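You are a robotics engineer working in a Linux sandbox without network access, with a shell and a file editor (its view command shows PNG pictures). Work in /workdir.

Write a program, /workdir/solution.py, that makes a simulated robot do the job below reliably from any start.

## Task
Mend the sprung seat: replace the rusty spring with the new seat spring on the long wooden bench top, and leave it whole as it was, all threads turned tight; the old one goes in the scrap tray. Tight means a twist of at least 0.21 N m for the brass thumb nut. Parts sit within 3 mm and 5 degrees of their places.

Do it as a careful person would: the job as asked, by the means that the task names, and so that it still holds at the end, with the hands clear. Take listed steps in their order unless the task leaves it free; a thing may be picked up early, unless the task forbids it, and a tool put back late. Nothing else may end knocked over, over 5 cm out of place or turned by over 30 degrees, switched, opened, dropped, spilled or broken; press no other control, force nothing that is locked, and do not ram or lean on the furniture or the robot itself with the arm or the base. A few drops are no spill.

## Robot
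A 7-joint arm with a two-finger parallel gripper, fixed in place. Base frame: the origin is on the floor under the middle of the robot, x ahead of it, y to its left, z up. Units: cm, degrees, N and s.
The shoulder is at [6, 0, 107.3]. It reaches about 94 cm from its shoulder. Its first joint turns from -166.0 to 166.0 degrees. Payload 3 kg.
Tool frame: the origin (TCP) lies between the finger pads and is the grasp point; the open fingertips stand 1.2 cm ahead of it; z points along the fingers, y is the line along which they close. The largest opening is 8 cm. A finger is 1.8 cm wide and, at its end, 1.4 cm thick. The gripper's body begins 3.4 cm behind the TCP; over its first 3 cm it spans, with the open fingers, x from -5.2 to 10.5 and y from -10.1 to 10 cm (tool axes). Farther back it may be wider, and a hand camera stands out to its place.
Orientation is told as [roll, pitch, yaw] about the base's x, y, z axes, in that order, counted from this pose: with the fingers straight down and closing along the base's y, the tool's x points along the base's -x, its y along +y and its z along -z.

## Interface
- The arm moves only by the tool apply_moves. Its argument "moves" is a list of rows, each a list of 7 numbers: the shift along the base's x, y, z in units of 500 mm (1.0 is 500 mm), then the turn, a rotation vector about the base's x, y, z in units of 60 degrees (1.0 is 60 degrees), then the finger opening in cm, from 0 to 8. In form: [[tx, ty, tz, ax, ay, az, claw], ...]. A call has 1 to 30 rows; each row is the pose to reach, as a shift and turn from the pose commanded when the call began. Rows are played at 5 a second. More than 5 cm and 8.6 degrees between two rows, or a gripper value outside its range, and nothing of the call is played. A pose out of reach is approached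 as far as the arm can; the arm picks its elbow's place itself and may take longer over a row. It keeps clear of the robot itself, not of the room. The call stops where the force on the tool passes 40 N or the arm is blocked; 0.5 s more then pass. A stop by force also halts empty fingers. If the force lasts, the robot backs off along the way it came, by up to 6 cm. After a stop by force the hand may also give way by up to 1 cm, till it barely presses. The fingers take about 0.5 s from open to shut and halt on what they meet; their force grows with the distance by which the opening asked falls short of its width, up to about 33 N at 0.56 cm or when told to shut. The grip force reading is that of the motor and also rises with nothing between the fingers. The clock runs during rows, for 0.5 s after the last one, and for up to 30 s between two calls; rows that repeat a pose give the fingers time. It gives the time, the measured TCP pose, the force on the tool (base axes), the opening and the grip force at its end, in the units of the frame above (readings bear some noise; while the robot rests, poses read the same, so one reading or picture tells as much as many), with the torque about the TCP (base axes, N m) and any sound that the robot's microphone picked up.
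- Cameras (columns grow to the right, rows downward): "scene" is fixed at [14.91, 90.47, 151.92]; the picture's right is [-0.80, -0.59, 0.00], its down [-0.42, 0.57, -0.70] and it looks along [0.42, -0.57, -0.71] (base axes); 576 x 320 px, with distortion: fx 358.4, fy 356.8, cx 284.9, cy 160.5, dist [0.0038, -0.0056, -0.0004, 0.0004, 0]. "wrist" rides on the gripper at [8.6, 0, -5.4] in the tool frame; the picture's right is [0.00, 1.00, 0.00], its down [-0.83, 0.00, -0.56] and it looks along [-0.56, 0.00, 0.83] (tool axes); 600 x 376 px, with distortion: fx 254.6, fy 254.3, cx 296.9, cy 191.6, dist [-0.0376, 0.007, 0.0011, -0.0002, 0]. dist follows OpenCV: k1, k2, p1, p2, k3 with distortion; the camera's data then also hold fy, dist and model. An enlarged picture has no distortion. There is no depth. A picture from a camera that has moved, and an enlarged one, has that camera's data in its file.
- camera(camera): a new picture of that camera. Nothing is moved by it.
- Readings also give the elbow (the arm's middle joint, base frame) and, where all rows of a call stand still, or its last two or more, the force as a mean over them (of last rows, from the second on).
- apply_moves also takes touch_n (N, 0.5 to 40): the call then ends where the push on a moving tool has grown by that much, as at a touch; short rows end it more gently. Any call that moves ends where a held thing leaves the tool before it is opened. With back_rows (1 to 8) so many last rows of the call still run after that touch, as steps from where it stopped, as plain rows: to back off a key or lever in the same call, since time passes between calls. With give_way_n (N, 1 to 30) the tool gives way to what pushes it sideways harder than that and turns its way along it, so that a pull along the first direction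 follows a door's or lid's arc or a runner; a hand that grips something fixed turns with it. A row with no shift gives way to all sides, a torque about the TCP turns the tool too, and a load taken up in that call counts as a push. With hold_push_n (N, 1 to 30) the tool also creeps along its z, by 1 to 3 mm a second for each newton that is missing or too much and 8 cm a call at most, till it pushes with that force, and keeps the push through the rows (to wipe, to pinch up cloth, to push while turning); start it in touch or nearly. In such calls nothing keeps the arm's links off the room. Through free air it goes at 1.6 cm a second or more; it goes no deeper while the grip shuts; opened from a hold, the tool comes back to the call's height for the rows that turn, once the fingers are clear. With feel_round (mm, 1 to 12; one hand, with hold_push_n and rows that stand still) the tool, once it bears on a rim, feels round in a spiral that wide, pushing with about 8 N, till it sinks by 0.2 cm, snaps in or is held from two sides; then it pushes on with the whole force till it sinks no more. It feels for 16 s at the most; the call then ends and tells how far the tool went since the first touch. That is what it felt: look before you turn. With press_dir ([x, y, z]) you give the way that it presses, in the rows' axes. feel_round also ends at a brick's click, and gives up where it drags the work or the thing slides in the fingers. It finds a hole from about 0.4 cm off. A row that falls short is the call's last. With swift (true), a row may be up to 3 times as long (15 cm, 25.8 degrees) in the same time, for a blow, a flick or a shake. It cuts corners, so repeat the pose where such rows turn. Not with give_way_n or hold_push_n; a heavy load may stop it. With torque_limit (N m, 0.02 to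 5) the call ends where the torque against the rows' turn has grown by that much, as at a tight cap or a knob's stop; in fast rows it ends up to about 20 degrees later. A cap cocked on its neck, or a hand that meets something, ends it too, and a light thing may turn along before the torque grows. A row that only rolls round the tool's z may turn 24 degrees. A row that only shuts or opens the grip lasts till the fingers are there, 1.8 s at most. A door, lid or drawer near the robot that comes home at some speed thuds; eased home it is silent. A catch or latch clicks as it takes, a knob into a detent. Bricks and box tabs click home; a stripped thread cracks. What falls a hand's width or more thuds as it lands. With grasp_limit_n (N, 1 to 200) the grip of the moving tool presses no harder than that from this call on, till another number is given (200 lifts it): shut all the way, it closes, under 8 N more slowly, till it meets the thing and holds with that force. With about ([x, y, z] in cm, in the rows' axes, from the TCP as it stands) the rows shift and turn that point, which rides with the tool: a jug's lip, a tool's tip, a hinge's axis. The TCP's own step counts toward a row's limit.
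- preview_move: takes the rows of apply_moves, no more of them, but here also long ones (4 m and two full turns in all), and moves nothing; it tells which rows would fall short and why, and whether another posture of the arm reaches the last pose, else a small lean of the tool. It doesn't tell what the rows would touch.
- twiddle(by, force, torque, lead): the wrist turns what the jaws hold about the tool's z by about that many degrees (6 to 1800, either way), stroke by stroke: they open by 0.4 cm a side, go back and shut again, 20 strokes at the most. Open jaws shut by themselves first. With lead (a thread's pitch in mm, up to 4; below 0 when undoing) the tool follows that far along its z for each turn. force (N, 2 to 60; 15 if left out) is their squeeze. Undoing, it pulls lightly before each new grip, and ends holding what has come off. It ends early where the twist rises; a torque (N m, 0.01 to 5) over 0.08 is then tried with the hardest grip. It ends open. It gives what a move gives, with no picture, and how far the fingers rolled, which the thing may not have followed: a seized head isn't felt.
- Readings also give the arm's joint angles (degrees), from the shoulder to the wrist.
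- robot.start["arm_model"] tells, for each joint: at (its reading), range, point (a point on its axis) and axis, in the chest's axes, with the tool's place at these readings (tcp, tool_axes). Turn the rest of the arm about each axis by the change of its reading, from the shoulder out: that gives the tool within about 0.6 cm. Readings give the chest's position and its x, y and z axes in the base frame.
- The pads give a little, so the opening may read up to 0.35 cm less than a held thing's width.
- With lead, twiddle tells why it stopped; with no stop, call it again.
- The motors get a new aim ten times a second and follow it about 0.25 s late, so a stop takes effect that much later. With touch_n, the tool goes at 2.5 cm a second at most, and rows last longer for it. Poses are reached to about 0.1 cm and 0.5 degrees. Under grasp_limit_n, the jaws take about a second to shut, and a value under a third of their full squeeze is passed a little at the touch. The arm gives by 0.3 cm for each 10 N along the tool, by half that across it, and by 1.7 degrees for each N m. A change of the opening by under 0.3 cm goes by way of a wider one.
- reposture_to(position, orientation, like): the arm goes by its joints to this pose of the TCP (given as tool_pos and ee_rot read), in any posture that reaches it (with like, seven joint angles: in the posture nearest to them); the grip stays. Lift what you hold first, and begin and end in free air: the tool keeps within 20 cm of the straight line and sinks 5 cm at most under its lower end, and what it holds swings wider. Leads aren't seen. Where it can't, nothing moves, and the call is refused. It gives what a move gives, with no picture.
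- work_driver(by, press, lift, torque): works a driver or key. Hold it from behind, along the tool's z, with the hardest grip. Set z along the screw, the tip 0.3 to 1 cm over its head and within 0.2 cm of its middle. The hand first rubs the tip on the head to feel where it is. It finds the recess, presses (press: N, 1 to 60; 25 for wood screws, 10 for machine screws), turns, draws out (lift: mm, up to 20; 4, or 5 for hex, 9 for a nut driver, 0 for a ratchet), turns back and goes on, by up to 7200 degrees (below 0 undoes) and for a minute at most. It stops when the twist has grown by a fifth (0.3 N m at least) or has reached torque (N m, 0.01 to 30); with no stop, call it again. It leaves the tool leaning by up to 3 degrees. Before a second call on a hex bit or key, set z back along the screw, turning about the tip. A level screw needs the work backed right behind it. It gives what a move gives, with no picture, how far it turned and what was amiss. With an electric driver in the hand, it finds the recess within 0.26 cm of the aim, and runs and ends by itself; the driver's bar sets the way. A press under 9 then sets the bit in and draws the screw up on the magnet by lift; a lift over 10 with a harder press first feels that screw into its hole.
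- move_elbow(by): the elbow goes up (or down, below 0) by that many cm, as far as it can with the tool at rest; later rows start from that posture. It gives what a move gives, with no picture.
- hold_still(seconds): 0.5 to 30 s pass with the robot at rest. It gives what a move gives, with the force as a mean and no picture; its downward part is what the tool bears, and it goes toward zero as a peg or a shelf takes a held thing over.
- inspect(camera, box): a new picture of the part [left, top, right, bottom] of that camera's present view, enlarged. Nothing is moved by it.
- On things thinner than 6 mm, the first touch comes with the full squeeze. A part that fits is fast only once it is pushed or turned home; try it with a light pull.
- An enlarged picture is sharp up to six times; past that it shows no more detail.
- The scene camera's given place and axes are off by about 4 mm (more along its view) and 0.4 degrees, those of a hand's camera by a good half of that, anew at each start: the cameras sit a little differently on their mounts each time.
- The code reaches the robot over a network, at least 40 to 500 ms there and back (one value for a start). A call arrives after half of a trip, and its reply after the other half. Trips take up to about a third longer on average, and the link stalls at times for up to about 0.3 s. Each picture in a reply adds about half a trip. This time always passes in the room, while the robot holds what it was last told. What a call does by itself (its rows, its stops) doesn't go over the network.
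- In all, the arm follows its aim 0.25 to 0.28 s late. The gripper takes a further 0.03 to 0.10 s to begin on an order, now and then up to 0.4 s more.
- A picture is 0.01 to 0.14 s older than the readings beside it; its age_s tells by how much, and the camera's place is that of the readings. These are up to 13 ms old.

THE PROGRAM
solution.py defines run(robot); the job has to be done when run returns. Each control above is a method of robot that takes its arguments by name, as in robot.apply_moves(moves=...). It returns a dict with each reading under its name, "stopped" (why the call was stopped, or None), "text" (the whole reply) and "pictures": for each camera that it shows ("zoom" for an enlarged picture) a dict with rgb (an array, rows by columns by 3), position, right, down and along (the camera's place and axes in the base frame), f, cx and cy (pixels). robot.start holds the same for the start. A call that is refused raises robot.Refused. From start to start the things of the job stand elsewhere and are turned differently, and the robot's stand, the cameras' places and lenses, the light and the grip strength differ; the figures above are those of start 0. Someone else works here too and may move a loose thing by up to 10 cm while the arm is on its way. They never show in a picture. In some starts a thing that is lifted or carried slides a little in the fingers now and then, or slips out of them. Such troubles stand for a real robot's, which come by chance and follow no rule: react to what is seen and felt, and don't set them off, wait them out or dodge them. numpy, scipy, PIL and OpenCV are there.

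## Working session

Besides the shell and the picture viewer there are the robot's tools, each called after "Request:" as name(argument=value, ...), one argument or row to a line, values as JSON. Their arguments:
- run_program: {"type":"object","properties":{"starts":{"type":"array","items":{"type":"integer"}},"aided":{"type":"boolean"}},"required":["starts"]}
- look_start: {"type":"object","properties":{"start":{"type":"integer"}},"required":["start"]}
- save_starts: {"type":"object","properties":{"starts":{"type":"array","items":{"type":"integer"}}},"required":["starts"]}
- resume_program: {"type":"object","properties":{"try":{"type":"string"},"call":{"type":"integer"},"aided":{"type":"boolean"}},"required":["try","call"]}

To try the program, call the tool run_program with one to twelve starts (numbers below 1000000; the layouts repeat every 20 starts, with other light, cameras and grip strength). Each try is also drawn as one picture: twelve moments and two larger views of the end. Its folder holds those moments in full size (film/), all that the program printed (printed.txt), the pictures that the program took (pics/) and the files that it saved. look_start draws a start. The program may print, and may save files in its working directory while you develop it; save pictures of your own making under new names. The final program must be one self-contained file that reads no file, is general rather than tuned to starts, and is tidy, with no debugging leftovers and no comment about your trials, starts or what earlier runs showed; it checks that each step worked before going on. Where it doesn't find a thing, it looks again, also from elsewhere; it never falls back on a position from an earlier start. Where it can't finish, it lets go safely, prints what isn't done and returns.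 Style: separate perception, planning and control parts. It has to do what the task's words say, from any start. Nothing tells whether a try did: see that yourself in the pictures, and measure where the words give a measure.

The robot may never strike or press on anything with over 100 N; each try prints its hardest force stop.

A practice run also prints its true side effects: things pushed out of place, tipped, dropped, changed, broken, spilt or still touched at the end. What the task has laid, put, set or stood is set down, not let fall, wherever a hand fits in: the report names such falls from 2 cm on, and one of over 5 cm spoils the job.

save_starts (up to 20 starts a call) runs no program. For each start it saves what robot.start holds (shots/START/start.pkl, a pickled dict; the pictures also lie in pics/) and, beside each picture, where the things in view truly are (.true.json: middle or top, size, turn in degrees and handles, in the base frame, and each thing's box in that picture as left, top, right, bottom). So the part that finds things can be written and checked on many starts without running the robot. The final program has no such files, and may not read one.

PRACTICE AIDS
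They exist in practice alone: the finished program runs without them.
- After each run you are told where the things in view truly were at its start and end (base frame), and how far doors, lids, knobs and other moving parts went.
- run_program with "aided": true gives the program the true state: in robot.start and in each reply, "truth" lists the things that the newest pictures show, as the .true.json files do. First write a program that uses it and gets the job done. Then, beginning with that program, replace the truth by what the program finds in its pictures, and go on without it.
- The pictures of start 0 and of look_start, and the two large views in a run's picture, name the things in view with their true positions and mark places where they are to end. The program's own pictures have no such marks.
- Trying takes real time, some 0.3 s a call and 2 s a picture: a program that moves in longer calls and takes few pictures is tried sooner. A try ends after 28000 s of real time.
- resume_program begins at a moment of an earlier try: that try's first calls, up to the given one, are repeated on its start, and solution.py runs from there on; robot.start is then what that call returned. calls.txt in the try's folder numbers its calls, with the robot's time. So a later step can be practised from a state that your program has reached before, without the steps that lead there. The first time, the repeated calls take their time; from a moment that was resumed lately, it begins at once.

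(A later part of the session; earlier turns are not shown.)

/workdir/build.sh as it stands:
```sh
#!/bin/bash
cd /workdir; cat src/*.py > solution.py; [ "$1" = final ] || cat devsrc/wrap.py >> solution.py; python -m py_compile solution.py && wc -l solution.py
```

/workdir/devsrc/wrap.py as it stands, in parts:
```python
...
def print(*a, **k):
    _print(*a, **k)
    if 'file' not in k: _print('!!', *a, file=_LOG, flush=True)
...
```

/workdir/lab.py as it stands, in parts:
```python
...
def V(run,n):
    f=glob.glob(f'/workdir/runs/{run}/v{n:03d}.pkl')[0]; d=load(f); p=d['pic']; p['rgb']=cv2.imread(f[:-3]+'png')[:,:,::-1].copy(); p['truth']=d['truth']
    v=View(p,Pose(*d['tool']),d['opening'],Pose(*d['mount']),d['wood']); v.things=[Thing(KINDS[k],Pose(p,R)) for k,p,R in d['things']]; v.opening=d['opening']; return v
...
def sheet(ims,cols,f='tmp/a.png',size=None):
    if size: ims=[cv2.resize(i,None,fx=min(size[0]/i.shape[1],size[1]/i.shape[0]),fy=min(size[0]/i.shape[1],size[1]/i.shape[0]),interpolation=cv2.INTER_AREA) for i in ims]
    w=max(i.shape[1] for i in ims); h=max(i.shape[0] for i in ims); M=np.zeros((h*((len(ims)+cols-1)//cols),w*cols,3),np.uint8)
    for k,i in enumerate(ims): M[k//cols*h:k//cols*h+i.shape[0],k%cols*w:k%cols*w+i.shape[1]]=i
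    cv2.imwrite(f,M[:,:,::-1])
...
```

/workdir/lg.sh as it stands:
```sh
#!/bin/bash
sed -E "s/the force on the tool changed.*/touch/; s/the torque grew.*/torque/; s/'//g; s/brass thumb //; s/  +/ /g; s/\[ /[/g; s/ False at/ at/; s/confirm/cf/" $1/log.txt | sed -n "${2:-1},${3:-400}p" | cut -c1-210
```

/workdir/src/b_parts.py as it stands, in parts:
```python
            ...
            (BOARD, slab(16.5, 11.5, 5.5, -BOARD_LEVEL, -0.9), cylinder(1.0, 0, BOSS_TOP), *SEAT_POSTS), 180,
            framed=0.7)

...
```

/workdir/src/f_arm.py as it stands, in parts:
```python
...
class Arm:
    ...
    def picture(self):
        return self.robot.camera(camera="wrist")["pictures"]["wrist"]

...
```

```bash
cd /workdir; sed -i 's/framed=0.7/framed=0.5/' src/b_parts.py; for r in 35 14 42 44; do echo "--- $r"; ./lg.sh runs/021_start$r | grep -B3 -A7 "slipped" | cut -c1-170; done
```

```text
--- 35
 503.5 v70 take mounting bar held [-0.03 0.01 2.08] op 3.28 stance [0. 0. -57.] free [0.01 0. -0.01] 0.0 0.87 at[51.63 41.35 75.57] tilt0/0 err[0.03 0.05 -0.03] dyaw-0.3
 506.5 v71 grip [-0.01 -0. -0. ] 0.0 0.84 at[51.62 41.34 79.61] tilt0/0 err[0.02 0.04 0.01] dyaw-0.3
 508.3 move {touch_n: 4.0} [51.7, 40.81, 80.82] [0.1, 0.2, -56.5] F [-0.9, 0.7, -0.3] T 0.0 op 3.37 row 2: touch
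!! put the bar back: it slipped out of the fingers
 518.9 v74 cf mounting bar True 0.83 at[51.88 40.48 75.57] tilt0/0 err[-0.02 -0.02 -0.03] dyaw0.1
 523.0 v75 cf mounting bar True 0.84 at[51.87 40.55 75.57] tilt0/0 err[-0.03 0.05 -0.03] dyaw0.1
 527.7 v76 take mounting bar held [-0.33 0.01 2.07] op 3.29 stance [0. -0. -56.] free [0.05 -0. -0.05] 0.0 0.86 at[51.99 40.53 75.57] tilt0/0 err[-0.01 0.03 -0.03] dyaw-0
 531.6 v77 grip [-0. -0. -0.01] 0.0 0.83 at[51.96 40.55 81.78] tilt0/0 err[0.06 -0.05 -0.02] dyaw-0.1
 544.6 v78 grip [0. 0. 0.] 0.0 0.86 at[57.44 17.48 90.01] tilt0/0 err[0.04 -0.02 0.01] dyaw-0.2
 544.6 v78 SEAT NOT IN PLACE [-0.1 -0.01 0. ] 0.2542706865828059
!! put the bar back: it cant be put on from this grip
--
 581.3 v85 cf mounting bar True 0.87 at[51.52 41.53 75.57] tilt0/0 err[0.02 0.03 -0.03] dyaw0.1
 585.9 v86 take mounting bar held [-0.17 0.01 2.13] op 3.3 stance [0. -0. -57.] free [0.04 -0.01 -0.03] 0.0 0.87 at[51.46 41.47 75.57] tilt0/0 err[0.06 -0.03 -0.03] dyaw0
 589.1 move {touch_n: 12.0} [51.55, 41.58, 80.21] [0.4, 0.0, -57.1] F [0.4, -0.1, 0.7] T 0.03 op 0.0 row 10: the held thing left the tool; the commanded pose is
!! put the bar back: it slipped out of the fingers
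 599.3 v88 cf mounting bar True 0.81 at[51.52 41.5 75.57] tilt0/0 err[0.02 -0. -0.03] dyaw0.1
 603.4 v89 cf mounting bar True 0.87 at[51.52 41.52 75.57] tilt0/0 err[0.02 0.02 -0.03] dyaw0.1
 608.0 v90 take mounting bar held [-0.12 0.02 2.1 ] op 3.29 stance [0. 0. -57.] free [0.02 -0. -0.01] 0.0 0.86 at[51.52 41.5 75.57] tilt0/0 err[0.02 0. -0.03] dyaw0.1
 611.0 v91 grip [0.01 -0. -0.01] 0.0 0.83 at[51.38 41.35 79.64] tilt0/0 err[-0.02 0.05 0.04] dyaw0.2
 625.7 v92 grip [-0. 0. 0.01] 0.0 0.86 at[57.61 17.24 89.9 ] tilt0/0 err[0.01 0.04 -0. ] dyaw-0.4
 625.7 v92 SEAT NOT IN PLACE [-0.11 -0.01 0. ] 0.22592015534297752
!! put the bar back: it cant be put on from this grip
--- 14
 533.2 v75 take mounting bar held [-0.03 0.01 2.11] op 3.28 stance [-0. -0. 11.] free [0.03 -0. -0.03] 0.0 0.89 at[51.34 -8.24 75.55] tilt0/0 err[0.04 0.06 -0.05] dyaw0.2
 535.2 v76 grip [0. -0. -0.] -0.0 0.74 at[51.3 -8.29 77.19] tilt0/0 err[0. 0.01 -0.01] dyaw0.2
 542.0 move {touch_n: 4.0} [52.93, 3.1, 81.85] [-0.2, 0.0, 11.0] F [-0.3, 0.5, 0.2] T 0.0 op 3.35 row 11: touch
!! put the bar back: it slipped out of the fingers
 550.8 v79 cf mounting bar True 0.85 at[52.86 2.99 75.55] tilt0/0 err[-0.04 -0.01 -0.05] dyaw0.3
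 552.4 v80 cf mounting bar True 0.80 at[52.84 3. 75.55] tilt0/0 err[-0.06 -0. -0.05] dyaw0.2
 556.8 v81 take mounting bar held [-0.1 0.01 1.95] op 3.28 stance [-0. -0. 11.] free [0.01 -0. -0. ] 0.0 0.88 at[52.81 3.02 75.55] tilt0/0 err[0.01 0.02 -0.05] dyaw0.3
 558.7 v82 grip [0.01 -0. -0.01] -0.0 0.75 at[52.79 3.06 77.04] tilt0/0 err[-0.01 -0.04 -0.06] dyaw0.3
 572.8 v83 grip [0. -0. -0.] 0.0 0.87 at[65.12 19.8 89.83] tilt0/0 err[0.02 0. -0.07] dyaw0.3
 572.8 v83 SEAT NOT IN PLACE [-0.06 -0.01 0. ] 0.2565087616816117
!! put the bar back: it cant be put on from this grip
--- 42
 517.4 v74 cf mounting bar True 0.83 at[45.21 1.01 75.6 ] tilt0/0 err[0.01 0.01 -0. ] dyaw0.4
 521.9 v75 take mounting bar held [-0.1 -0. 1.95] op 3.31 stance [-0. 0. -2.] free [-0. -0. 0.01] 0.0 0.84 at[45.21 1.09 75.6 ] tilt0/0 err[0.01 -0.01 -0. ] dyaw0.4
 524.8 move {touch_n: 12.0} [45.17, 1.15, 79.31] [-0.5, 0.0, -2.4] F [0.5, 0.1, 0.7] T -0.02 op 0.0 row 8: the held thing left the tool; the commanded pose is 
!! put the bar back: it slipped out of the fingers
 533.8 v77 cf mounting bar True 0.83 at[45.21 1.19 75.6 ] tilt0/0 err[0.01 0.09 -0. ] dyaw0.4
 535.6 v78 cf mounting bar True 0.87 at[45.21 1.14 75.6 ] tilt0/0 err[0.01 0.04 -0. ] dyaw0.4
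 540.0 v79 take mounting bar held [-0.1 -0.01 2.11] op 3.3 stance [-0. -0. -3.] free [0.01 -0. 0. ] 0.0 0.85 at[45.24 1.09 75.6 ] tilt0/0 err[0.04 -0.01 -0. ] dyaw0.4
 542.6 v80 grip [0. 0.01 -0.02] -0.0 0.87 at[45.16 1.22 79.11] tilt0/0 err[-0.04 0.02 0.01] dyaw0.4
 554.0 v81 grip [0. -0. 0.01] 0.0 0.87 at[63.06 11.06 89.93] tilt0/0 err[-0.04 -0.04 -0.07] dyaw0.3
 554.0 v81 SEAT NOT IN PLACE [-0.08 -0.04 0. ] 0.234584712920962
!! put the bar back: it cant be put on from this grip
--- 44
 630.7 v95 take mounting bar held [-0.06 0.01 2.15] op 3.3 stance [-0. -0. 17.] free [0.01 0. -0. ] 0.0 0.91 at[33.41 25.84 75.66] tilt0/0 err[0.01 0.04 0.06] dyaw-0.3
 633.1 v96 grip [-0. -0.01 0. ] 0.0 0.88 at[33.37 25.9 78.2 ] tilt0/0 err[-0.03 -0. 0.1 ] dyaw-0.3
 636.0 move {touch_n: 4.0} [36.12, 25.38, 80.59] [-0.4, 0.3, 13.9] F [0.6, -0.5, 0.1] T 0.03 op 3.37 row 4: touch
!! put the bar back: it slipped out of the fingers
 645.6 v99 cf mounting bar False 0.27 
 650.6 v101 cf mounting bar True 0.88 at[34.98 25.06 75.66] tilt0/0 err[-0.02 -0.04 0.06] dyaw-0.3
 653.5 v102 cf mounting bar True 0.88 at[34.99 25.06 75.66] tilt0/0 err[-0.01 -0.04 0.06] dyaw-0.3
 658.1 v103 take mounting bar held [0.14 0.02 2.15] op 3.28 stance [0. 0. 18.] free [0.01 -0.01 -0.01] 0.0 0.92 at[34.94 25.14 75.66] tilt0/0 err[-0.06 0.04 0.06] dyaw-0.
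 660.2 v104 grip [-0. -0. -0.] -0.0 0.81 at[35.04 25.24 77.25] tilt0/0 err[0.04 0.04 0.05] dyaw-0.3
 675.5 v105 grip [0. -0. -0.] -0.0 0.88 at[57.56 23.97 90.11] tilt0/0 err[0.06 0.07 0.11] dyaw-0.4
 675.5 v105 SEAT NOT IN PLACE [-0.05 0.03 0. ] 0.23336471804909134
```

```bash
cd /workdir; ./build.sh
```

```text
1569 solution.py
```

Request:
run_program(
  starts=[29,33,35,14,56,60,61,62,64,65,68,70],
  aided=true,
)

```text
start 29: the program ran to its end; ended at 792 s after 412 calls; force stops 0; side effects: none; picture: runs/022_start29/film.png
truly, at the start (base frame, cm): sprung seat middle [60.1, 3.6, 80.4], turned -87.0 degrees; seat spring middle [59.6, 12.1, 82.1], turned -87.0 degrees; seat spring middle [65.8, 26.2, 76.5], turned -147.0 degrees; seat spring middle [60.5, -4.9, 82.1], turned -87.0 degrees; mounting bar middle [60.1, 3.6, 86.2], turned -87.0 degrees; brass thumb nut middle [59.6, 12.1, 86.0], turned -87.0 degrees; brass thumb nut middle [60.5, -4.9, 86.0], turned -87.0 degrees; rusty spring middle [60.1, 3.6, 82.1], turned -87.0 degrees; scrap tray top [60.6, -26.3, 74.4], turned -94.0 degrees
truly, at the end (base frame, cm): sprung seat middle [60.0, 3.6, 80.4], turned -87.0 degrees; seat spring middle [59.6, 12.1, 82.1], turned -87.0 degrees; seat spring middle [60.1, 3.6, 82.1], turned -144.0 degrees; seat spring middle [60.5, -4.9, 82.1], turned -87.0 degrees; mounting bar middle [59.9, 3.5, 86.2], turned -87.0 degrees; brass thumb nut middle [59.6, 12.1, 86.0], turned -32.0 degrees; brass thumb nut middle [60.4, -4.9, 86.0], turned -32.0 degrees; rusty spring middle [60.6, -26.3, 76.9], turned -54.0 degrees; scrap tray top [60.6, -26.3, 74.4], turned -94.0 degrees; tension spring middle [39.7, 11.5, 74.9], turned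 -103.0 degrees; leaflet middle [84.9, 1.0, 87.3], turned -90.0 degrees; scrap tray middle [60.6, -26.3, 75.2], turned -94.0 degrees
The seat is mended.

start 33: the program ran to its end; ended at 1033 s after 465 calls; force stops 0; side effects: none; picture: runs/022_start33/film.png
truly, at the start (base frame, cm): sprung seat middle [57.4, 3.3, 80.4], turned -91.0 degrees; seat spring middle [57.6, 11.8, 82.1], turned -91.0 degrees; seat spring middle [60.0, 33.1, 76.5], turned -6.0 degrees; seat spring middle [57.2, -5.2, 82.1], turned -91.0 degrees; mounting bar middle [57.4, 3.3, 86.2], turned -91.0 degrees; brass thumb nut middle [57.6, 11.8, 86.0], turned -91.0 degrees; brass thumb nut middle [57.2, -5.2, 86.0], turned -91.0 degrees; rusty spring middle [57.4, 3.3, 82.1], turned -91.0 degrees; scrap tray top [59.0, -27.4, 74.4], turned -73.0 degrees; tension spring middle [39.7, 11.5, 74.9], turned -103.0 degrees
truly, at the end (base frame, cm): sprung seat middle [57.4, 3.4, 80.4], turned -91.0 degrees; seat spring middle [57.6, 11.9, 82.1], turned -91.0 degrees; seat spring middle [57.5, 3.4, 82.1], turned -7.0 degrees; seat spring middle [57.2, -5.1, 82.1], turned -91.0 degrees; mounting bar middle [57.4, 3.3, 86.2], turned -92.0 degrees; brass thumb nut middle [57.6, 11.9, 86.0], turned -53.0 degrees; brass thumb nut middle [57.2, -5.1, 86.0], turned -38.0 degrees; rusty spring middle [58.9, -27.5, 76.9], turned -123.0 degrees; scrap tray top [59.0, -27.5, 74.4], turned -73.0 degrees; tension spring middle [39.7, 11.5, 74.9], turned -103.0 degrees; leaflet middle [81.3, -6.0, 87.3], turned -89.0 degrees; scrap tray middle [59.0, -27.5, 75.2], turned -73.0 degrees
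The seat is mended.

start 35: the program ran to its end; ended at 814 s after 436 calls; force stops 0; side effects: none; picture: runs/022_start35/film.png
truly, at the start (base frame, cm): sprung seat middle [57.6, 17.3, 80.4], turned -97.0 degrees; seat spring middle [58.7, 25.8, 82.1], turned -97.0 degrees; seat spring middle [62.0, 39.2, 76.5], turned -87.0 degrees; seat spring middle [56.5, 8.9, 82.1], turned -97.0 degrees; mounting bar middle [57.6, 17.3, 86.2], turned -97.0 degrees; brass thumb nut middle [58.7, 25.8, 86.0], turned -97.0 degrees; brass thumb nut middle [56.5, 8.9, 86.0], turned -97.0 degrees; rusty spring middle [57.6, 17.3, 82.1], turned -97.0 degrees; scrap tray top [50.3, -13.5, 74.4], turned -66.0 degrees; tension spring middle [39.7, 21.5, 74.9], turned -103.0 degrees
truly, at the end (base frame, cm): sprung seat middle [57.6, 17.3, 80.4], turned -98.0 degrees; seat spring middle [58.7, 25.7, 82.1], turned -98.0 degrees; seat spring middle [57.6, 17.3, 82.1], turned -103.0 degrees; seat spring middle [56.5, 8.9, 82.1], turned -97.0 degrees; mounting bar middle [57.7, 17.3, 86.2], turned -97.0 degrees; brass thumb nut middle [58.7, 25.7, 86.0], turned -42.0 degrees; brass thumb nut middle [56.5, 8.9, 86.0], turned -41.0 degrees; rusty spring middle [50.4, -13.5, 76.9], turned -126.0 degrees; scrap tray top [50.4, -13.5, 74.4], turned -66.0 degrees; tension spring middle [39.7, 21.5, 74.9], turned -103.0 degrees; scrap tray middle [50.4, -13.5, 75.2], turned -66.0 degrees; leaflet middle [84.6, 12.2, 87.3], turned -95.0 degrees
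The seat is mended.

start 14: the program ran to its end; ended at 500 s after 254 calls; force stops 0; side effects: none; picture: runs/022_start14/film.png
truly, at the start (base frame, cm): sprung seat middle [65.3, 19.7, 80.4], turned -79.0 degrees; seat spring middle [63.6, 28.0, 82.1], turned -79.0 degrees; seat spring middle [49.5, 56.2, 76.5], turned 150.0 degrees; seat spring middle [66.9, 11.4, 82.1], turned -79.0 degrees; mounting bar middle [65.3, 19.7, 86.2], turned -79.0 degrees; brass thumb nut middle [63.6, 28.0, 86.0], turned -79.0 degrees; brass thumb nut middle [66.9, 11.4, 86.0], turned -79.0 degrees; rusty spring middle [65.3, 19.7, 82.1], turned -79.0 degrees; scrap tray top [68.1, -9.6, 74.4], turned -100.0 degrees; tension spring middle [44.7, 26.5, 74.9], turned -103.0 degrees
truly, at the end (base frame, cm): sprung seat middle [65.3, 19.7, 80.4], turned -79.0 degrees; mounting bar middle [51.4, -8.4, 75.6], turned -79.0 degrees; scrap tray top [68.1, -9.6, 74.4], turned -100.0 degrees; bobbin case middle [57.7, -40.3, 76.2], turned -90.0 degrees; large bobbin middle [57.7, -33.5, 76.1], turned -90.0 degrees
put the rusty spring in the scrap tray: it slipped out of the fingers
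put the rusty spring in the scrap tray: it is no longer where it was
Stopped: the rusty spring wasn't found. Not done: put the rusty spring in the scrap tray; fit the new spring; put the bar back; screw the first nut on; screw the second nut on; tighten the first nut; tighten the second nut; check the work.

start 56: the program ran to its end; ended at 920 s after 428 calls; force stops 0; side effects: none; picture: runs/022_start56/film.png
truly, at the start (base frame, cm): sprung seat middle [60.3, 34.8, 80.4], turned -89.0 degrees; seat spring middle [60.1, 43.3, 82.1], turned -89.0 degrees; seat spring middle [57.0, 67.2, 76.5], turned 50.0 degrees; seat spring middle [60.5, 26.3, 82.1], turned -89.0 degrees; mounting bar middle [60.3, 34.8, 86.2], turned -89.0 degrees; brass thumb nut middle [60.1, 43.3, 86.0], turned -89.0 degrees; brass thumb nut middle [60.5, 26.3, 86.0], turned -89.0 degrees; rusty spring middle [60.3, 34.8, 82.1], turned -89.0 degrees; scrap tray top [53.8, 6.6, 74.4], turned -91.0 degrees; tension spring middle [39.7, 41.5, 74.9], turned -103.0 degrees
truly, at the end (base frame, cm): sprung seat middle [60.2, 34.8, 80.4], turned -89.0 degrees; seat spring middle [60.1, 43.3, 82.1], turned -89.0 degrees; seat spring middle [60.2, 34.7, 82.1], turned 11.0 degrees; seat spring middle [60.4, 26.3, 82.1], turned -89.0 degrees; mounting bar middle [60.3, 34.7, 86.2], turned -89.0 degrees; brass thumb nut middle [60.1, 43.3, 86.0], turned -39.0 degrees; brass thumb nut middle [60.4, 26.3, 86.0], turned -37.0 degrees; rusty spring middle [53.8, 6.5, 76.9], turned -112.0 degrees; scrap tray top [53.8, 6.6, 74.4], turned -91.0 degrees; tension spring middle [39.7, 41.5, 74.9], turned -103.0 degrees; scrap tray middle [53.8, 6.6, 75.2], turned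 -91.0 degrees; leaflet middle [85.5, 46.6, 87.3], turned -92.0 degrees
The seat is mended.

start 60: the program ran to its end; ended at 755 s after 412 calls; force stops 0; side effects: none; picture: runs/022_start60/film.png
truly, at the start (base frame, cm): sprung seat middle [67.5, 40.2, 80.4], turned -96.0 degrees; seat spring middle [68.4, 48.6, 82.1], turned -96.0 degrees; seat spring middle [48.7, 66.4, 76.5], turned 142.0 degrees; seat spring middle [66.7, 31.7, 82.1], turned -96.0 degrees; mounting bar middle [67.5, 40.2, 86.2], turned -96.0 degrees; brass thumb nut middle [68.4, 48.6, 86.0], turned -96.0 degrees; brass thumb nut middle [66.7, 31.7, 86.0], turned -96.0 degrees; rusty spring middle [67.5, 40.2, 82.1], turned -96.0 degrees; scrap tray top [57.7, 11.8, 74.4], turned -57.0 degrees; scrap tray middle [57.7, 11.8, 75.2], turned -57.0 degrees; tension spring middle [44.7, 46.5, 74.9], turned -103.0 degrees
truly, at the end (base frame, cm): sprung seat middle [67.5, 40.2, 80.4], turned -96.0 degrees; seat spring middle [68.4, 48.6, 82.1], turned -96.0 degrees; seat spring middle [67.5, 40.2, 82.1], turned 157.0 degrees; seat spring middle [66.7, 31.7, 82.1], turned -96.0 degrees; mounting bar middle [67.5, 40.2, 86.2], turned -96.0 degrees; brass thumb nut middle [68.3, 48.6, 86.0], turned -41.0 degrees; brass thumb nut middle [66.7, 31.7, 86.0], turned -34.0 degrees; rusty spring middle [57.6, 11.7, 76.9], turned -127.0 degrees; scrap tray top [57.7, 11.8, 74.4], turned -57.0 degrees; tension spring middle [44.7, 46.5, 74.9], turned -103.0 degrees; scrap tray middle [57.7, 11.8, 75.2], turned -57.0 degrees; leaflet middle [92.3, 39.1, 87.3], turned -90.0 degrees
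The seat is mended.

start 61: the program ran to its end; ended at 766 s after 376 calls; force stops 0; side effects: none; picture: runs/022_start61/film.png
truly, at the start (base frame, cm): sprung seat middle [60.4, 9.4, 80.4], turned -86.0 degrees; seat spring middle [59.8, 17.9, 82.1], turned -86.0 degrees; seat spring middle [72.8, 35.8, 76.5], turned 115.0 degrees; seat spring middle [61.0, 1.0, 82.1], turned -86.0 degrees; mounting bar middle [60.4, 9.4, 86.2], turned -86.0 degrees; brass thumb nut middle [59.8, 17.9, 86.0], turned -86.0 degrees; brass thumb nut middle [61.0, 1.0, 86.0], turned -86.0 degrees; rusty spring middle [60.4, 9.4, 82.1], turned -86.0 degrees; scrap tray top [64.7, -19.3, 74.4], turned -58.0 degrees; tension spring middle [44.7, 16.5, 74.9], turned -103.0 degrees
truly, at the end (base frame, cm): sprung seat middle [60.3, 9.4, 80.4], turned -86.0 degrees; seat spring middle [59.7, 17.9, 82.1], turned -86.0 degrees; seat spring middle [60.3, 9.4, 82.1], turned 149.0 degrees; seat spring middle [61.0, 0.9, 82.1], turned -86.0 degrees; mounting bar middle [60.3, 9.4, 86.2], turned -86.0 degrees; brass thumb nut middle [57.6, 22.7, 81.2], turned 17.0 degrees; brass thumb nut middle [46.1, -16.6, 74.9], turned -15.0 degrees; rusty spring middle [64.7, -19.3, 76.9], turned -57.0 degrees; scrap tray top [64.7, -19.3, 74.4], turned -58.0 degrees; tension spring middle [44.7, 16.5, 74.9], turned -103.0 degrees; leaflet middle [88.8, 5.5, 87.3], turned -95.0 degrees
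fit the new spring: it slipped out of the fingers
screw the first nut on: it slipped out of the fingers
screw the first nut on: it is no longer where it was
screw the first nut on: it can't be put on from this grip
screw the first nut on: it can't be put on from this grip
screw the first nut on: it can't be put on from this grip
screw the first nut on: it can't be put on from this grip
Stopped: it went wrong again and again. Not done: screw the first nut on; screw the second nut on; tighten the first nut; tighten the second nut; check the work.

start 62: the program ran to its end; ended at 780 s after 406 calls; force stops 0; side effects: none; picture: runs/022_start62/film.png
truly, at the start (base frame, cm): sprung seat middle [63.2, 11.1, 80.4], turned -93.0 degrees; seat spring middle [63.6, 19.6, 82.1], turned -93.0 degrees; seat spring middle [64.3, 36.3, 76.5], turned 111.0 degrees; seat spring middle [62.8, 2.6, 82.1], turned -93.0 degrees; mounting bar middle [63.2, 11.1, 86.2], turned -93.0 degrees; brass thumb nut middle [63.6, 19.6, 86.0], turned -93.0 degrees; brass thumb nut middle [62.8, 2.6, 86.0], turned -93.0 degrees; rusty spring middle [63.2, 11.1, 82.1], turned -93.0 degrees; scrap tray top [69.7, -20.2, 74.4], turned -95.0 degrees; tension spring middle [44.7, 16.5, 74.9], turned -103.0 degrees
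truly, at the end (base frame, cm): sprung seat middle [63.1, 11.1, 80.4], turned -92.0 degrees; seat spring middle [63.5, 19.6, 82.1], turned -93.0 degrees; seat spring middle [63.2, 11.1, 82.1], turned 108.0 degrees; seat spring middle [62.8, 2.7, 82.1], turned -92.0 degrees; mounting bar middle [63.1, 11.1, 86.2], turned -93.0 degrees; brass thumb nut middle [63.5, 19.6, 86.0], turned -39.0 degrees; brass thumb nut middle [62.8, 2.6, 86.0], turned -33.0 degrees; rusty spring middle [69.6, -20.2, 76.9], turned -116.0 degrees; scrap tray top [69.8, -20.3, 74.4], turned -95.0 degrees; tension spring middle [44.7, 16.5, 74.9], turned -103.0 degrees; leaflet middle [92.1, 7.2, 87.3], turned -90.0 degrees; scrap tray middle [69.8, -20.3, 75.2], turned -95.0 degrees
The seat is mended.

start 64: the program ran to its end; ended at 789 s after 432 calls; force stops 0; side effects: none; picture: runs/022_start64/film.png
truly, at the start (base frame, cm): sprung seat middle [57.4, 23.8, 80.4], turned -98.0 degrees; seat spring middle [58.6, 32.2, 82.1], turned -98.0 degrees; seat spring middle [58.4, 45.6, 76.5], turned -7.0 degrees; seat spring middle [56.2, 15.4, 82.1], turned -98.0 degrees; mounting bar middle [57.4, 23.8, 86.2], turned -98.0 degrees; brass thumb nut middle [58.6, 32.2, 86.0], turned -98.0 degrees; brass thumb nut middle [56.2, 15.4, 86.0], turned -98.0 degrees; rusty spring middle [57.4, 23.8, 82.1], turned -98.0 degrees; scrap tray top [65.5, -8.8, 74.4], turned -101.0 degrees; tension spring middle [39.7, 26.5, 74.9], turned -103.0 degrees
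truly, at the end (base frame, cm): sprung seat middle [57.4, 23.7, 80.4], turned -98.0 degrees; seat spring middle [58.6, 32.1, 82.1], turned -98.0 degrees; seat spring middle [57.4, 23.8, 82.1], turned -45.0 degrees; seat spring middle [56.2, 15.3, 82.1], turned -98.0 degrees; mounting bar middle [57.4, 23.8, 86.2], turned -98.0 degrees; brass thumb nut middle [58.6, 32.2, 86.0], turned -52.0 degrees; brass thumb nut middle [56.2, 15.3, 86.0], turned -49.0 degrees; rusty spring middle [65.5, -8.8, 76.9], turned -120.0 degrees; scrap tray top [65.6, -8.8, 74.4], turned -101.0 degrees; tension spring middle [39.7, 26.5, 74.9], turned -103.0 degrees; leaflet middle [85.4, 17.8, 87.3], turned -86.0 degrees; scrap tray middle [65.6, -8.8, 75.2], turned -101.0 degrees
The seat is mended.

start 65: the program ran to its end; ended at 800 s after 394 calls; force stops 0; side effects: none; picture: runs/022_start65/film.png
truly, at the start (base frame, cm): sprung seat middle [60.6, 13.1, 80.4], turned -102.0 degrees; seat spring middle [62.4, 21.4, 82.1], turned -102.0 degrees; seat spring middle [65.8, 40.9, 76.5], turned 119.0 degrees; seat spring middle [58.8, 4.8, 82.1], turned -102.0 degrees; mounting bar middle [60.6, 13.1, 86.2], turned -102.0 degrees; brass thumb nut middle [62.4, 21.4, 86.0], turned -102.0 degrees; brass thumb nut middle [58.8, 4.8, 86.0], turned -102.0 degrees; rusty spring middle [60.6, 13.1, 82.1], turned -102.0 degrees; scrap tray top [65.0, -20.5, 74.4], turned -61.0 degrees; tension spring middle [39.7, 16.5, 74.9], turned -103.0 degrees
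truly, at the end (base frame, cm): sprung seat middle [60.6, 13.1, 80.4], turned -102.0 degrees; seat spring middle [62.4, 21.4, 82.1], turned -102.0 degrees; seat spring middle [60.7, 13.1, 82.1], turned 117.0 degrees; seat spring middle [58.8, 4.9, 82.1], turned -102.0 degrees; mounting bar middle [60.7, 13.2, 86.2], turned -102.0 degrees; brass thumb nut middle [62.4, 21.4, 86.0], turned -41.0 degrees; brass thumb nut middle [58.8, 4.8, 86.0], turned -52.0 degrees; rusty spring middle [65.0, -20.5, 76.9], turned -121.0 degrees; scrap tray top [65.0, -20.5, 74.4], turned -61.0 degrees; tension spring middle [39.7, 16.5, 74.9], turned -103.0 degrees; leaflet middle [87.4, 9.7, 87.3], turned -91.0 degrees; scrap tray middle [65.0, -20.5, 75.2], turned -61.0 degrees
The seat is mended.

start 68: the program ran to its end; ended at 822 s after 411 calls; force stops 0; side effects: none; picture: runs/022_start68/film.png
truly, at the start (base frame, cm): sprung seat middle [56.0, 26.3, 80.4], turned -98.0 degrees; seat spring middle [57.2, 34.7, 82.1], turned -98.0 degrees; seat spring middle [55.9, 51.4, 76.5], turned -152.0 degrees; seat spring middle [54.7, 17.9, 82.1], turned -98.0 degrees; mounting bar middle [56.0, 26.3, 86.2], turned -98.0 degrees; brass thumb nut middle [57.2, 34.7, 86.0], turned -98.0 degrees; brass thumb nut middle [54.7, 17.9, 86.0], turned -98.0 degrees; rusty spring middle [56.0, 26.3, 82.1], turned -98.0 degrees; scrap tray top [58.0, -12.1, 74.4], turned -108.0 degrees; tension spring middle [39.7, 26.5, 74.9], turned -103.0 degrees
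truly, at the end (base frame, cm): sprung seat middle [56.0, 26.3, 80.4], turned -98.0 degrees; seat spring middle [57.2, 34.7, 82.1], turned -98.0 degrees; seat spring middle [56.0, 26.3, 82.1], turned -150.0 degrees; seat spring middle [54.7, 17.9, 82.1], turned -98.0 degrees; mounting bar middle [56.0, 26.3, 86.2], turned -99.0 degrees; brass thumb nut middle [57.2, 34.7, 86.0], turned -50.0 degrees; brass thumb nut middle [54.7, 17.8, 86.0], turned -96.0 degrees; rusty spring middle [58.0, -12.2, 76.9], turned -118.0 degrees; scrap tray top [58.0, -12.1, 74.4], turned -108.0 degrees; tension spring middle [39.7, 26.5, 74.9], turned -103.0 degrees; leaflet middle [83.2, 17.6, 87.3], turned -94.0 degrees; scrap tray middle [58.0, -12.1, 75.2], turned -108.0 degrees
screw the second nut on: it is no longer where it was
The seat is mended.

start 70: the program ran to its end; ended at 863 s after 431 calls; force stops 0; side effects: none; picture: runs/022_start70/film.png
truly, at the start (base frame, cm): sprung seat middle [57.4, 44.6, 80.4], turned -95.0 degrees; seat spring middle [58.2, 53.1, 82.1], turned -95.0 degrees; seat spring middle [53.1, 69.8, 76.5], turned 59.0 degrees; seat spring middle [56.7, 36.2, 82.1], turned -95.0 degrees; mounting bar middle [57.4, 44.6, 86.2], turned -95.0 degrees; brass thumb nut middle [58.2, 53.1, 86.0], turned -95.0 degrees; brass thumb nut middle [56.7, 36.2, 86.0], turned -95.0 degrees; rusty spring middle [57.4, 44.6, 82.1], turned -95.0 degrees; scrap tray top [62.8, 15.6, 74.4], turned -101.0 degrees; tension spring middle [39.7, 51.5, 74.9], turned -103.0 degrees
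truly, at the end (base frame, cm): sprung seat middle [57.4, 44.6, 80.4], turned -95.0 degrees; seat spring middle [58.2, 53.1, 82.1], turned -95.0 degrees; seat spring middle [57.4, 44.5, 82.1], turned 54.0 degrees; seat spring middle [56.7, 36.1, 82.1], turned -95.0 degrees; mounting bar middle [57.4, 44.6, 86.2], turned -95.0 degrees; brass thumb nut middle [58.2, 53.1, 86.0], turned -42.0 degrees; brass thumb nut middle [56.7, 36.1, 86.0], turned -82.0 degrees; rusty spring middle [62.7, 15.6, 76.9], turned -121.0 degrees; scrap tray top [62.8, 15.6, 74.4], turned -101.0 degrees; tension spring middle [39.7, 51.5, 74.9], turned -103.0 degrees; scrap tray middle [62.8, 15.6, 75.2], turned -101.0 degrees; leaflet middle [84.7, 53.5, 87.3], turned -95.0 degrees
screw the second nut on: it is no longer where it was
The seat is mended.
```

```bash
cd /workdir; ./lg.sh runs/022_start14 | sed -n '/put the rusty/,$p' | cut -c1-180; echo; ./lg.sh runs/022_start61 | sed -n '/fit the new/,$p' | cut -c1-180 | head -75
```

```text
 304.8 == put the rusty spring in the scrap tray
 306.8 v32 cf scrap tray True 0.74 at[68.07 -9.57 74.29] tilt0/None err[-0.03 0.03 -0.11] dyaw-0.3
 309.6 v33 cf rusty spring True 0.91 at[65.3 19.68 81.99] tilt0/0 err[0. -0.02 -0.11]
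 312.8 v34 cf rusty spring True 0.89 at[65.28 19.71 81.99] tilt0/0 err[-0.02 0.01 -0.11]
 317.1 v35 take rusty spring held [-0.08 0.01 4.42] op 3.68 stance [-0. 0. -20.] free [-0.01 0.01 -0.01] -1.0 0.83 at[65.28 19.76 81.99] tilt0/0 err[-0.02 0.06 -0.11]
 319.5 v36 grip [-0.05 -0.01 0.02] -0.0 0.88 at[65.2 19.66 84.89] tilt0/0 err[0. 0.06 -0.11]
 321.6 move {touch_n: 4.0} [63.55, 18.98, 87.0] [0.0, 0.0, -18.7] F [1.1, 0.6, 3.9] T -0.01 op 0.0 row 2: touch
!! put the rusty spring in the scrap tray: it slipped out of the fingers
 327.3 v37 cf scrap tray True 0.79 at[68.04 -9.56 74.29] tilt0/None err[-0.06 0.04 -0.11] dyaw-0.4
 330.1 v38 cf rusty spring False 0.48 
 334.3 v40 cf rusty spring False 0.49 
 342.6 v42 cf rusty spring False 0.41 
 350.4 v44 cf rusty spring False 0.39 
 352.3 v45 cf rusty spring False 0.48 
 364.8 v47 cf rusty spring False 0.46 
 366.5 v48 cf rusty spring True 0.55 at[63.63 19.15 81.99] tilt0/19 err[0.13 0.05 -0.61]
 371.0 v49 cf rusty spring False 0.16 
!! put the rusty spring in the scrap tray: it is no longer where it was
 375.4 v50 cf scrap tray True 0.79 at[68.06 -9.6 74.29] tilt0/None err[-0.04 0. -0.11] dyaw-0.3
 378.2 v51 cf rusty spring False 0.47 
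 382.0 v53 cf rusty spring False 0.47 
 390.0 v55 cf rusty spring False 0.52 
 397.7 v57 cf rusty spring False 0.39 
 409.8 v59 cf rusty spring False 0.53 
 411.5 v60 cf rusty spring False 0.49 
 420.1 v62 cf rusty spring False 0.47 
 429.2 v64 cf rusty spring False 0.48 
 431.0 v65 cf rusty spring False 0.49 
 440.4 v67 cf rusty spring False 0.47 
 442.4 v68 cf rusty spring False 0.48 
 444.0 v69 cf rusty spring False 0.50 
 465.9 v73 cf rusty spring False 0.48 
 480.9 v76 cf rusty spring False 0.48 
!! Stopped: the rusty spring wasnt found. Not done: put the rusty spring in the scrap tray; fit the new spring; put the bar back; screw the first nut on; screw the second nut on; t
 499.6 end

 380.6 == fit the new spring
 386.8 v43 cf new seat spring True 0.75 at[72.74 35.87 76.47] tilt0/0 err[-0.06 0.07 -0.03]
 389.3 v44 cf new seat spring True 0.76 at[72.8 35.84 76.47] tilt0/0 err[-0. 0.04 -0.03]
 393.9 v45 take new seat spring held [0.1 0.02 4.25] op 3.68 stance [-0. 0. -0.] free [-0.04 0.01 0.05] 0.0 0.73 at[72.83 35.82 76.47] tilt0/0 err[0.03 0.02 -0.03]
 396.0 v46 grip [0.05 -0.01 -0.02] 0.0 0.71 at[72.8 35.74 78.1 ] tilt0/0 err[0.1 0.04 0. ]
 411.8 move {touch_n: 4.0} [61.36, 10.3, 86.58] [-0.3, 0.2, 3.2] F [-0.8, -0.9, 0.0] T -0.02 op 0.0 row 3: the held thing left the tool; the commanded pose is 
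!! fit the new spring: it slipped out of the fingers
 419.6 v48 cf new seat spring False 0.16 
 424.7 v50 cf new seat spring True 0.78 at[62.89 11.84 82.07] tilt0/0 err[-0.01 0.04 -0.03]
 429.6 v51 cf new seat spring True 0.69 at[62.88 11.87 82.07] tilt0/0 err[-0.02 0.07 -0.03]
 434.3 v52 take new seat spring held [-0.08 -0. 4.2 ] op 3.66 stance [0. 0. -40.] free [-0.06 0. 0.07] 0.0 0.78 at[62.92 11.86 82.07] tilt0/0 err[0.02 -0.04 -0.03]
 436.9 v53 grip [0.04 -0.03 -0.02] 0.0 0.81 at[62.9 11.83 84.69] tilt0/0 err[-0. -0.07 -0.01]
 439.7 v54 grip [0.05 -0.01 -0.06] -0.0 0.73 at[60.38 9.51 84.81] tilt0/0 err[0.08 0.01 -0.09]
 444.6 move {touch_n: 6.0} [60.3, 9.48, 83.78] [0.2, 0.2, -6.0] F [-1.3, 0.4, 1.1] T -0.03 op 3.66 row 12: touch
 445.9 move {touch_n: 6.0} [60.29, 9.4, 83.77] [0.2, 0.2, -6.0] F [-1.3, -0.9, 0.4] T -0.01 op 3.66 row 3: touch
 445.9 v55 grip [-0.03 0.01 0.06] 0.0 0.75 at[60.36 9.4 82.05] tilt0/0 err[0.06 0. -0.05]
 445.9 lowered -0.02 off [-0.02 -0.04 -0.02]
 452.2 v57 cf new seat spring True 0.84 at[60.31 9.37 82.07] tilt0/0 err[0.01 -0.03 -0.03]
 452.2 == put the bar back
 456.4 v59 cf mounting bar True 0.89 at[44.29 -0.61 75.57] tilt0/0 err[-0.01 -0.01 -0.03] dyaw-0.1
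 458.3 v60 cf mounting bar True 0.77 at[44.32 -0.61 75.57] tilt0/0 err[0.02 -0.01 -0.03] dyaw-0.1
 462.9 v61 take mounting bar held [0.09 -0.01 2.1 ] op 3.27 stance [-0. -0. 4.] free [0.03 0.02 -0.03] 0.0 0.85 at[44.3 -0.55 75.57] tilt0/0 err[-0. 0.05 -0.03] dyaw-0.1
 465.8 v62 grip [0.01 0.01 -0.02] -0.0 0.85 at[44.32 -0.49 79.3 ] tilt0/0 err[0.02 0.01 -0. ] dyaw-0.1
 476.9 v63 grip [-0.01 -0. 0.01] 0.0 0.85 at[60.24 9.39 89.79] tilt0/0 err[0.04 -0.01 -0.01] dyaw-0.1
 482.7 move {touch_n: 6.0} [60.65, 9.52, 88.78] [0.0, -0.1, 3.9] F [0.3, 0.5, -0.5] T -0.11 op 3.27 row 6: touch
 483.9 move {touch_n: 6.0} [60.64, 9.48, 88.78] [0.0, -0.1, 3.9] F [0.6, 0.4, -4.5] T -0.01 op 3.27 row 3: touch
 483.9 v64 grip [0. 0. -0.01] -0.0 0.84 at[60.56 9.46 88.29] tilt0/0 err[0.06 -0.04 -0.01] dyaw-0.1
 483.9 lowered 2.1 off [0.18 0.02 2.12]
 488.6 move {hold_push_n: 5, feel_round: 3, press_dir: [0, 0, -1]} [60.43, 9.47, 86.64] [0.0, -0.2, 4.0] F [-0.3, -0.2, -1.9] T -0.01 op 3.27 row 10: it sank and bears again, or is
 488.6 v65 grip [-0. 0. 0.] 0.0 0.75 at[60.35 9.45 86.15] tilt0/0 err[0.05 0.05 -0.05] dyaw0.0
 494.5 v67 cf mounting bar True 0.60 at[60.38 9.46 86.17] tilt0/0 err[0.08 0.06 -0.03] dyaw0.1
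 494.5 == screw the first nut on
 500.2 v70 cf nut True 0.80 at[56.43 37.39 74.87] tilt0/0 err[0.03 -0.01 -0.03]
 503.7 v71 cf nut True 0.78 at[56.41 37.37 74.87] tilt0/0 err[0.01 -0.03 -0.03]
 508.3 v72 take nut held [-0. 0.01 1.41] op 3.1 stance [0. 0. -20.] free [0.02 -0. 0.01] 1.0 0.84 at[56.43 37.27 74.87] tilt0/0 err[0.03 -0.03 -0.03]
 510.4 v73 grip [-0.01 0. -0. ] -0.0 0.78 at[56.48 37.32 76.5 ] tilt0/0 err[0.08 0.02 0. ]
 521.7 move {touch_n: 4.0} [59.45, 19.32, 89.62] [0.1, 0.0, -1.6] F [-0.5, -0.6, 0.3] T -0.01 op 0.0 row 20: the held thing left the tool; the commanded pose is
!! screw the first nut on: it slipped out of the fingers
 531.5 v76 cf nut False 0.00 
 535.5 v78 cf nut True 0.65 at[57.27 22.7 81.11] tilt90/90 err[0.07 -0. -0.09]
 540.0 v79 cf nut False 0.48 
!! screw the first nut on: it is no longer where it was
 549.4 v82 cf nut True 0.68 at[57.2 22.77 81.11] tilt90/90 err[0. 0.07 -0.09]
 554.1 v83 cf nut True 0.81 at[57.31 22.54 81.11] tilt90/90 err[0.11 -0.16 -0.09]
 558.7 v84 take nut held [-0.95 0.08 0.63] op 3.11 stance [-17. -5. -75.] free [0.15 -0.02 -0.03] 5.0 0.73 at[57.21 22.45 81.11] tilt90/90 err[0.11 -0.25 -0.09]
!! screw the first nut on: it cant be put on from this grip
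 590.0 move {touch_n: 6.0} [57.12, 22.59, 81.3] [0.0, -18.0, -75.0] F [-0.4, -0.5, -0.8] T -0.03 op 3.07 row 2: touch
 591.4 move {touch_n: 6.0} [57.32, 22.67, 81.21] [0.0, -18.0, -75.0] F [-0.3, -2.3, 1.3] T -0.01 op 3.07 row 4: touch
 601.6 v87 cf nut False 0.08 
 605.8 v89 cf nut True 0.70 at[57.16 22.64 81.11] tilt90/90 err[0.06 -0.06 -0.09]
 611.4 v90 cf nut True 0.77 at[57.26 22.55 81.11] tilt90/90 err[0.16 -0.15 -0.09]
 616.5 v91 take nut held [-1. -0.03 0.51] op 3.1 stance [-17. -5. -73.] free [0.08 -0. 0.02] 3.0 0.75 at[57.18 22.46 81.11] tilt90/91 err[0.08 -0.14 -0.09]
!! screw the first nut on: it cant be put on from this grip
 647.9 move {touch_n: 6.0} [57.1, 22.67, 81.2] [0.1, -17.9, -72.7] F [-0.9, 0.6, -0.1] T -0.02 op 3.09 row 2: touch
 649.2 move {touch_n: 6.0} [57.08, 22.64, 81.18] [0.1, -17.9, -72.7] F [0.0, -0.3, 1.0] T 0.05 op 3.09 row 3: touch
 659.1 v94 cf nut False 0.10 
 662.9 v96 cf nut True 0.75 at[57.02 22.53 81.11] tilt90/90 err[0.02 0.03 -0.09]
 668.0 v97 cf nut True 0.77 at[57.07 22.4 81.11] tilt90/90 err[0.07 -0.1 -0.09]
 672.6 v98 take nut held [-0.77 -0.01 0.46] op 3.09 stance [-17. -5. -72.] free [0.1 -0.01 -0.01] 3.0 0.78 at[57.17 22.47 81.11] tilt90/90 err[0.07 -0.13 -0.09]
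!! screw the first nut on: it cant be put on from this grip
 703.9 move {touch_n: 6.0} [57.15, 22.41, 81.24] [-0.1, -18.0, -72.0] F [-0.6, -0.5, -0.2] T 0.02 op 3.06 row 2: touch
 705.0 move {touch_n: 6.0} [57.15, 22.43, 81.21] [-0.1, -18.0, -72.0] F [0.0, -0.7, 0.1] T 0.01 op 3.06 row 2: touch
 714.9 v101 cf nut False 0.10 
 718.7 v103 cf nut True 0.76 at[56.98 22.56 81.11] tilt90/90 err[-0.02 0.06 -0.09]
 723.5 v104 cf nut True 0.84 at[57. 22.42 81.11] tilt90/90 err[-0. -0.08 -0.09]
 728.6 v105 take nut held [-0.99 0.26 0.9 ] op 3.09 stance [-11. -4. -73.] free [0.05 0. -0.04] -0.0 0.62 at[57.09 22.39 81.11] tilt90/90 err[0.19 -0.11 -0.09]
!! screw the first nut on: it cant be put on from this grip
 760.0 move {touch_n: 6.0} [56.89, 22.61, 81.75] [0.1, -12.0, -73.4] F [-0.1, 0.0, -0.4] T -0.01 op 3.09 row 2: touch
 761.2 move {touch_n: 6.0} [56.92, 22.62, 81.73] [0.1, -12.0, -73.4] F [-0.8, -0.5, 0.8] T 0.0 op 3.09 row 3: touch
!! Stopped: it went wrong again and again. Not done: screw the first nut on; screw the second nut on; tighten the first nut; tighten the second nut; check the work.
 765.6 end
```

```bash
cd /workdir; cat > t26.py <<'EOF'
from lab import *
ims=[]
for run,n in(('022_start14',38),('022_start14',42),('022_start14',49),('022_start61',78),('022_start61',79),('022_start61',84)):
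    v=V(run,n); ims+=[v.picture['rgb']]
    print([t for t in v.picture['truth'] if t['name'] in('rusty spring',) or t.get('tilt',0)>5])
sheet(ims,2)
EOF
python t26.py; grep -n "" runs/022_start61/calls.txt | sed -n '335,365p' | cut -c1-200
```

```text
[{'name': 'rusty spring', 'centre': [63.5, 19.1, 82.6], 'size': [3.7, 3.7, 5.0], 'yaw': -75.0, 'tilt': 19, 'foot_top_z': [79.6, 85.6]}]
[{'name': 'rusty spring', 'centre': [63.5, 19.1, 82.6], 'size': [3.7, 3.7, 5.0], 'yaw': -75.0, 'tilt': 19, 'foot_top_z': [79.6, 85.6]}]
[{'name': 'rusty spring', 'centre': [63.5, 19.1, 82.6], 'size': [3.7, 3.7, 5.0], 'yaw': -75.0, 'tilt': 19, 'foot_top_z': [79.6, 85.6]}]
[{'name': 'brass thumb nut', 'centre': [57.2, 22.7, 81.2], 'size': [3.2, 3.2, 1.8], 'yaw': 12.0, 'tilt': 90, 'foot_top_z': [79.5, 83.0]}, {'name': 'rusty spring', 'centre': [64.7, -19.3, 76.9], 'size': [3.7, 3.7, 5.0], 'yaw': -57.0, 'tilt': 0, 'foot_top_z': [74.4, 79.4]}]
[{'name': 'brass thumb nut', 'centre': [57.2, 22.7, 81.2], 'size': [3.2, 3.2, 1.8], 'yaw': 12.0, 'tilt': 90, 'foot_top_z': [79.5, 83.0]}, {'name': 'rusty spring', 'centre': [64.7, -19.3, 76.9], 'size': [3.7, 3.7, 5.0], 'yaw': -57.0, 'tilt': 0, 'foot_top_z': [74.4, 79.4]}]
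[{'name': 'brass thumb nut', 'centre': [57.1, 22.7, 81.2], 'size': [3.2, 3.2, 1.8], 'yaw': 15.0, 'tilt': 90, 'foot_top_z': [79.5, 83.0]}, {'name': 'rusty spring', 'centre': [64.7, -19.3, 76.9], 'size': [3.7, 3.7, 5.0], 'yaw': -57.0, 'tilt': 0, 'foot_top_z': [74.4, 79.4]}]
335:335 649.2 s apply_moves
336:336 650.2 s apply_moves
337:337 651.9 s apply_moves
338:338 655.8 s apply_moves
339:339 655.9 s camera
340:340 657.1 s apply_moves
341:341 657.3 s camera
342:342 659.1 s apply_moves
343:343 659.2 s camera
344:344 660.8 s apply_moves
345:345 661.0 s camera
346:346 662.9 s apply_moves
347:347 663.1 s camera
348:348 668.0 s apply_moves
349:349 668.1 s camera
350:350 671.4 s apply_moves
351:351 672.6 s apply_moves
352:352 672.8 s camera
353:353 703.9 s apply_moves
354:354 705.0 s apply_moves
355:355 706.1 s apply_moves
356:356 707.8 s apply_moves
357:357 711.6 s apply_moves
358:358 711.8 s camera
359:359 713.0 s apply_moves
360:360 713.1 s camera
361:361 714.9 s apply_moves
362:362 715.1 s camera
363:363 716.7 s apply_moves
364:364 716.8 s camera
365:365 718.7 s apply_moves
```

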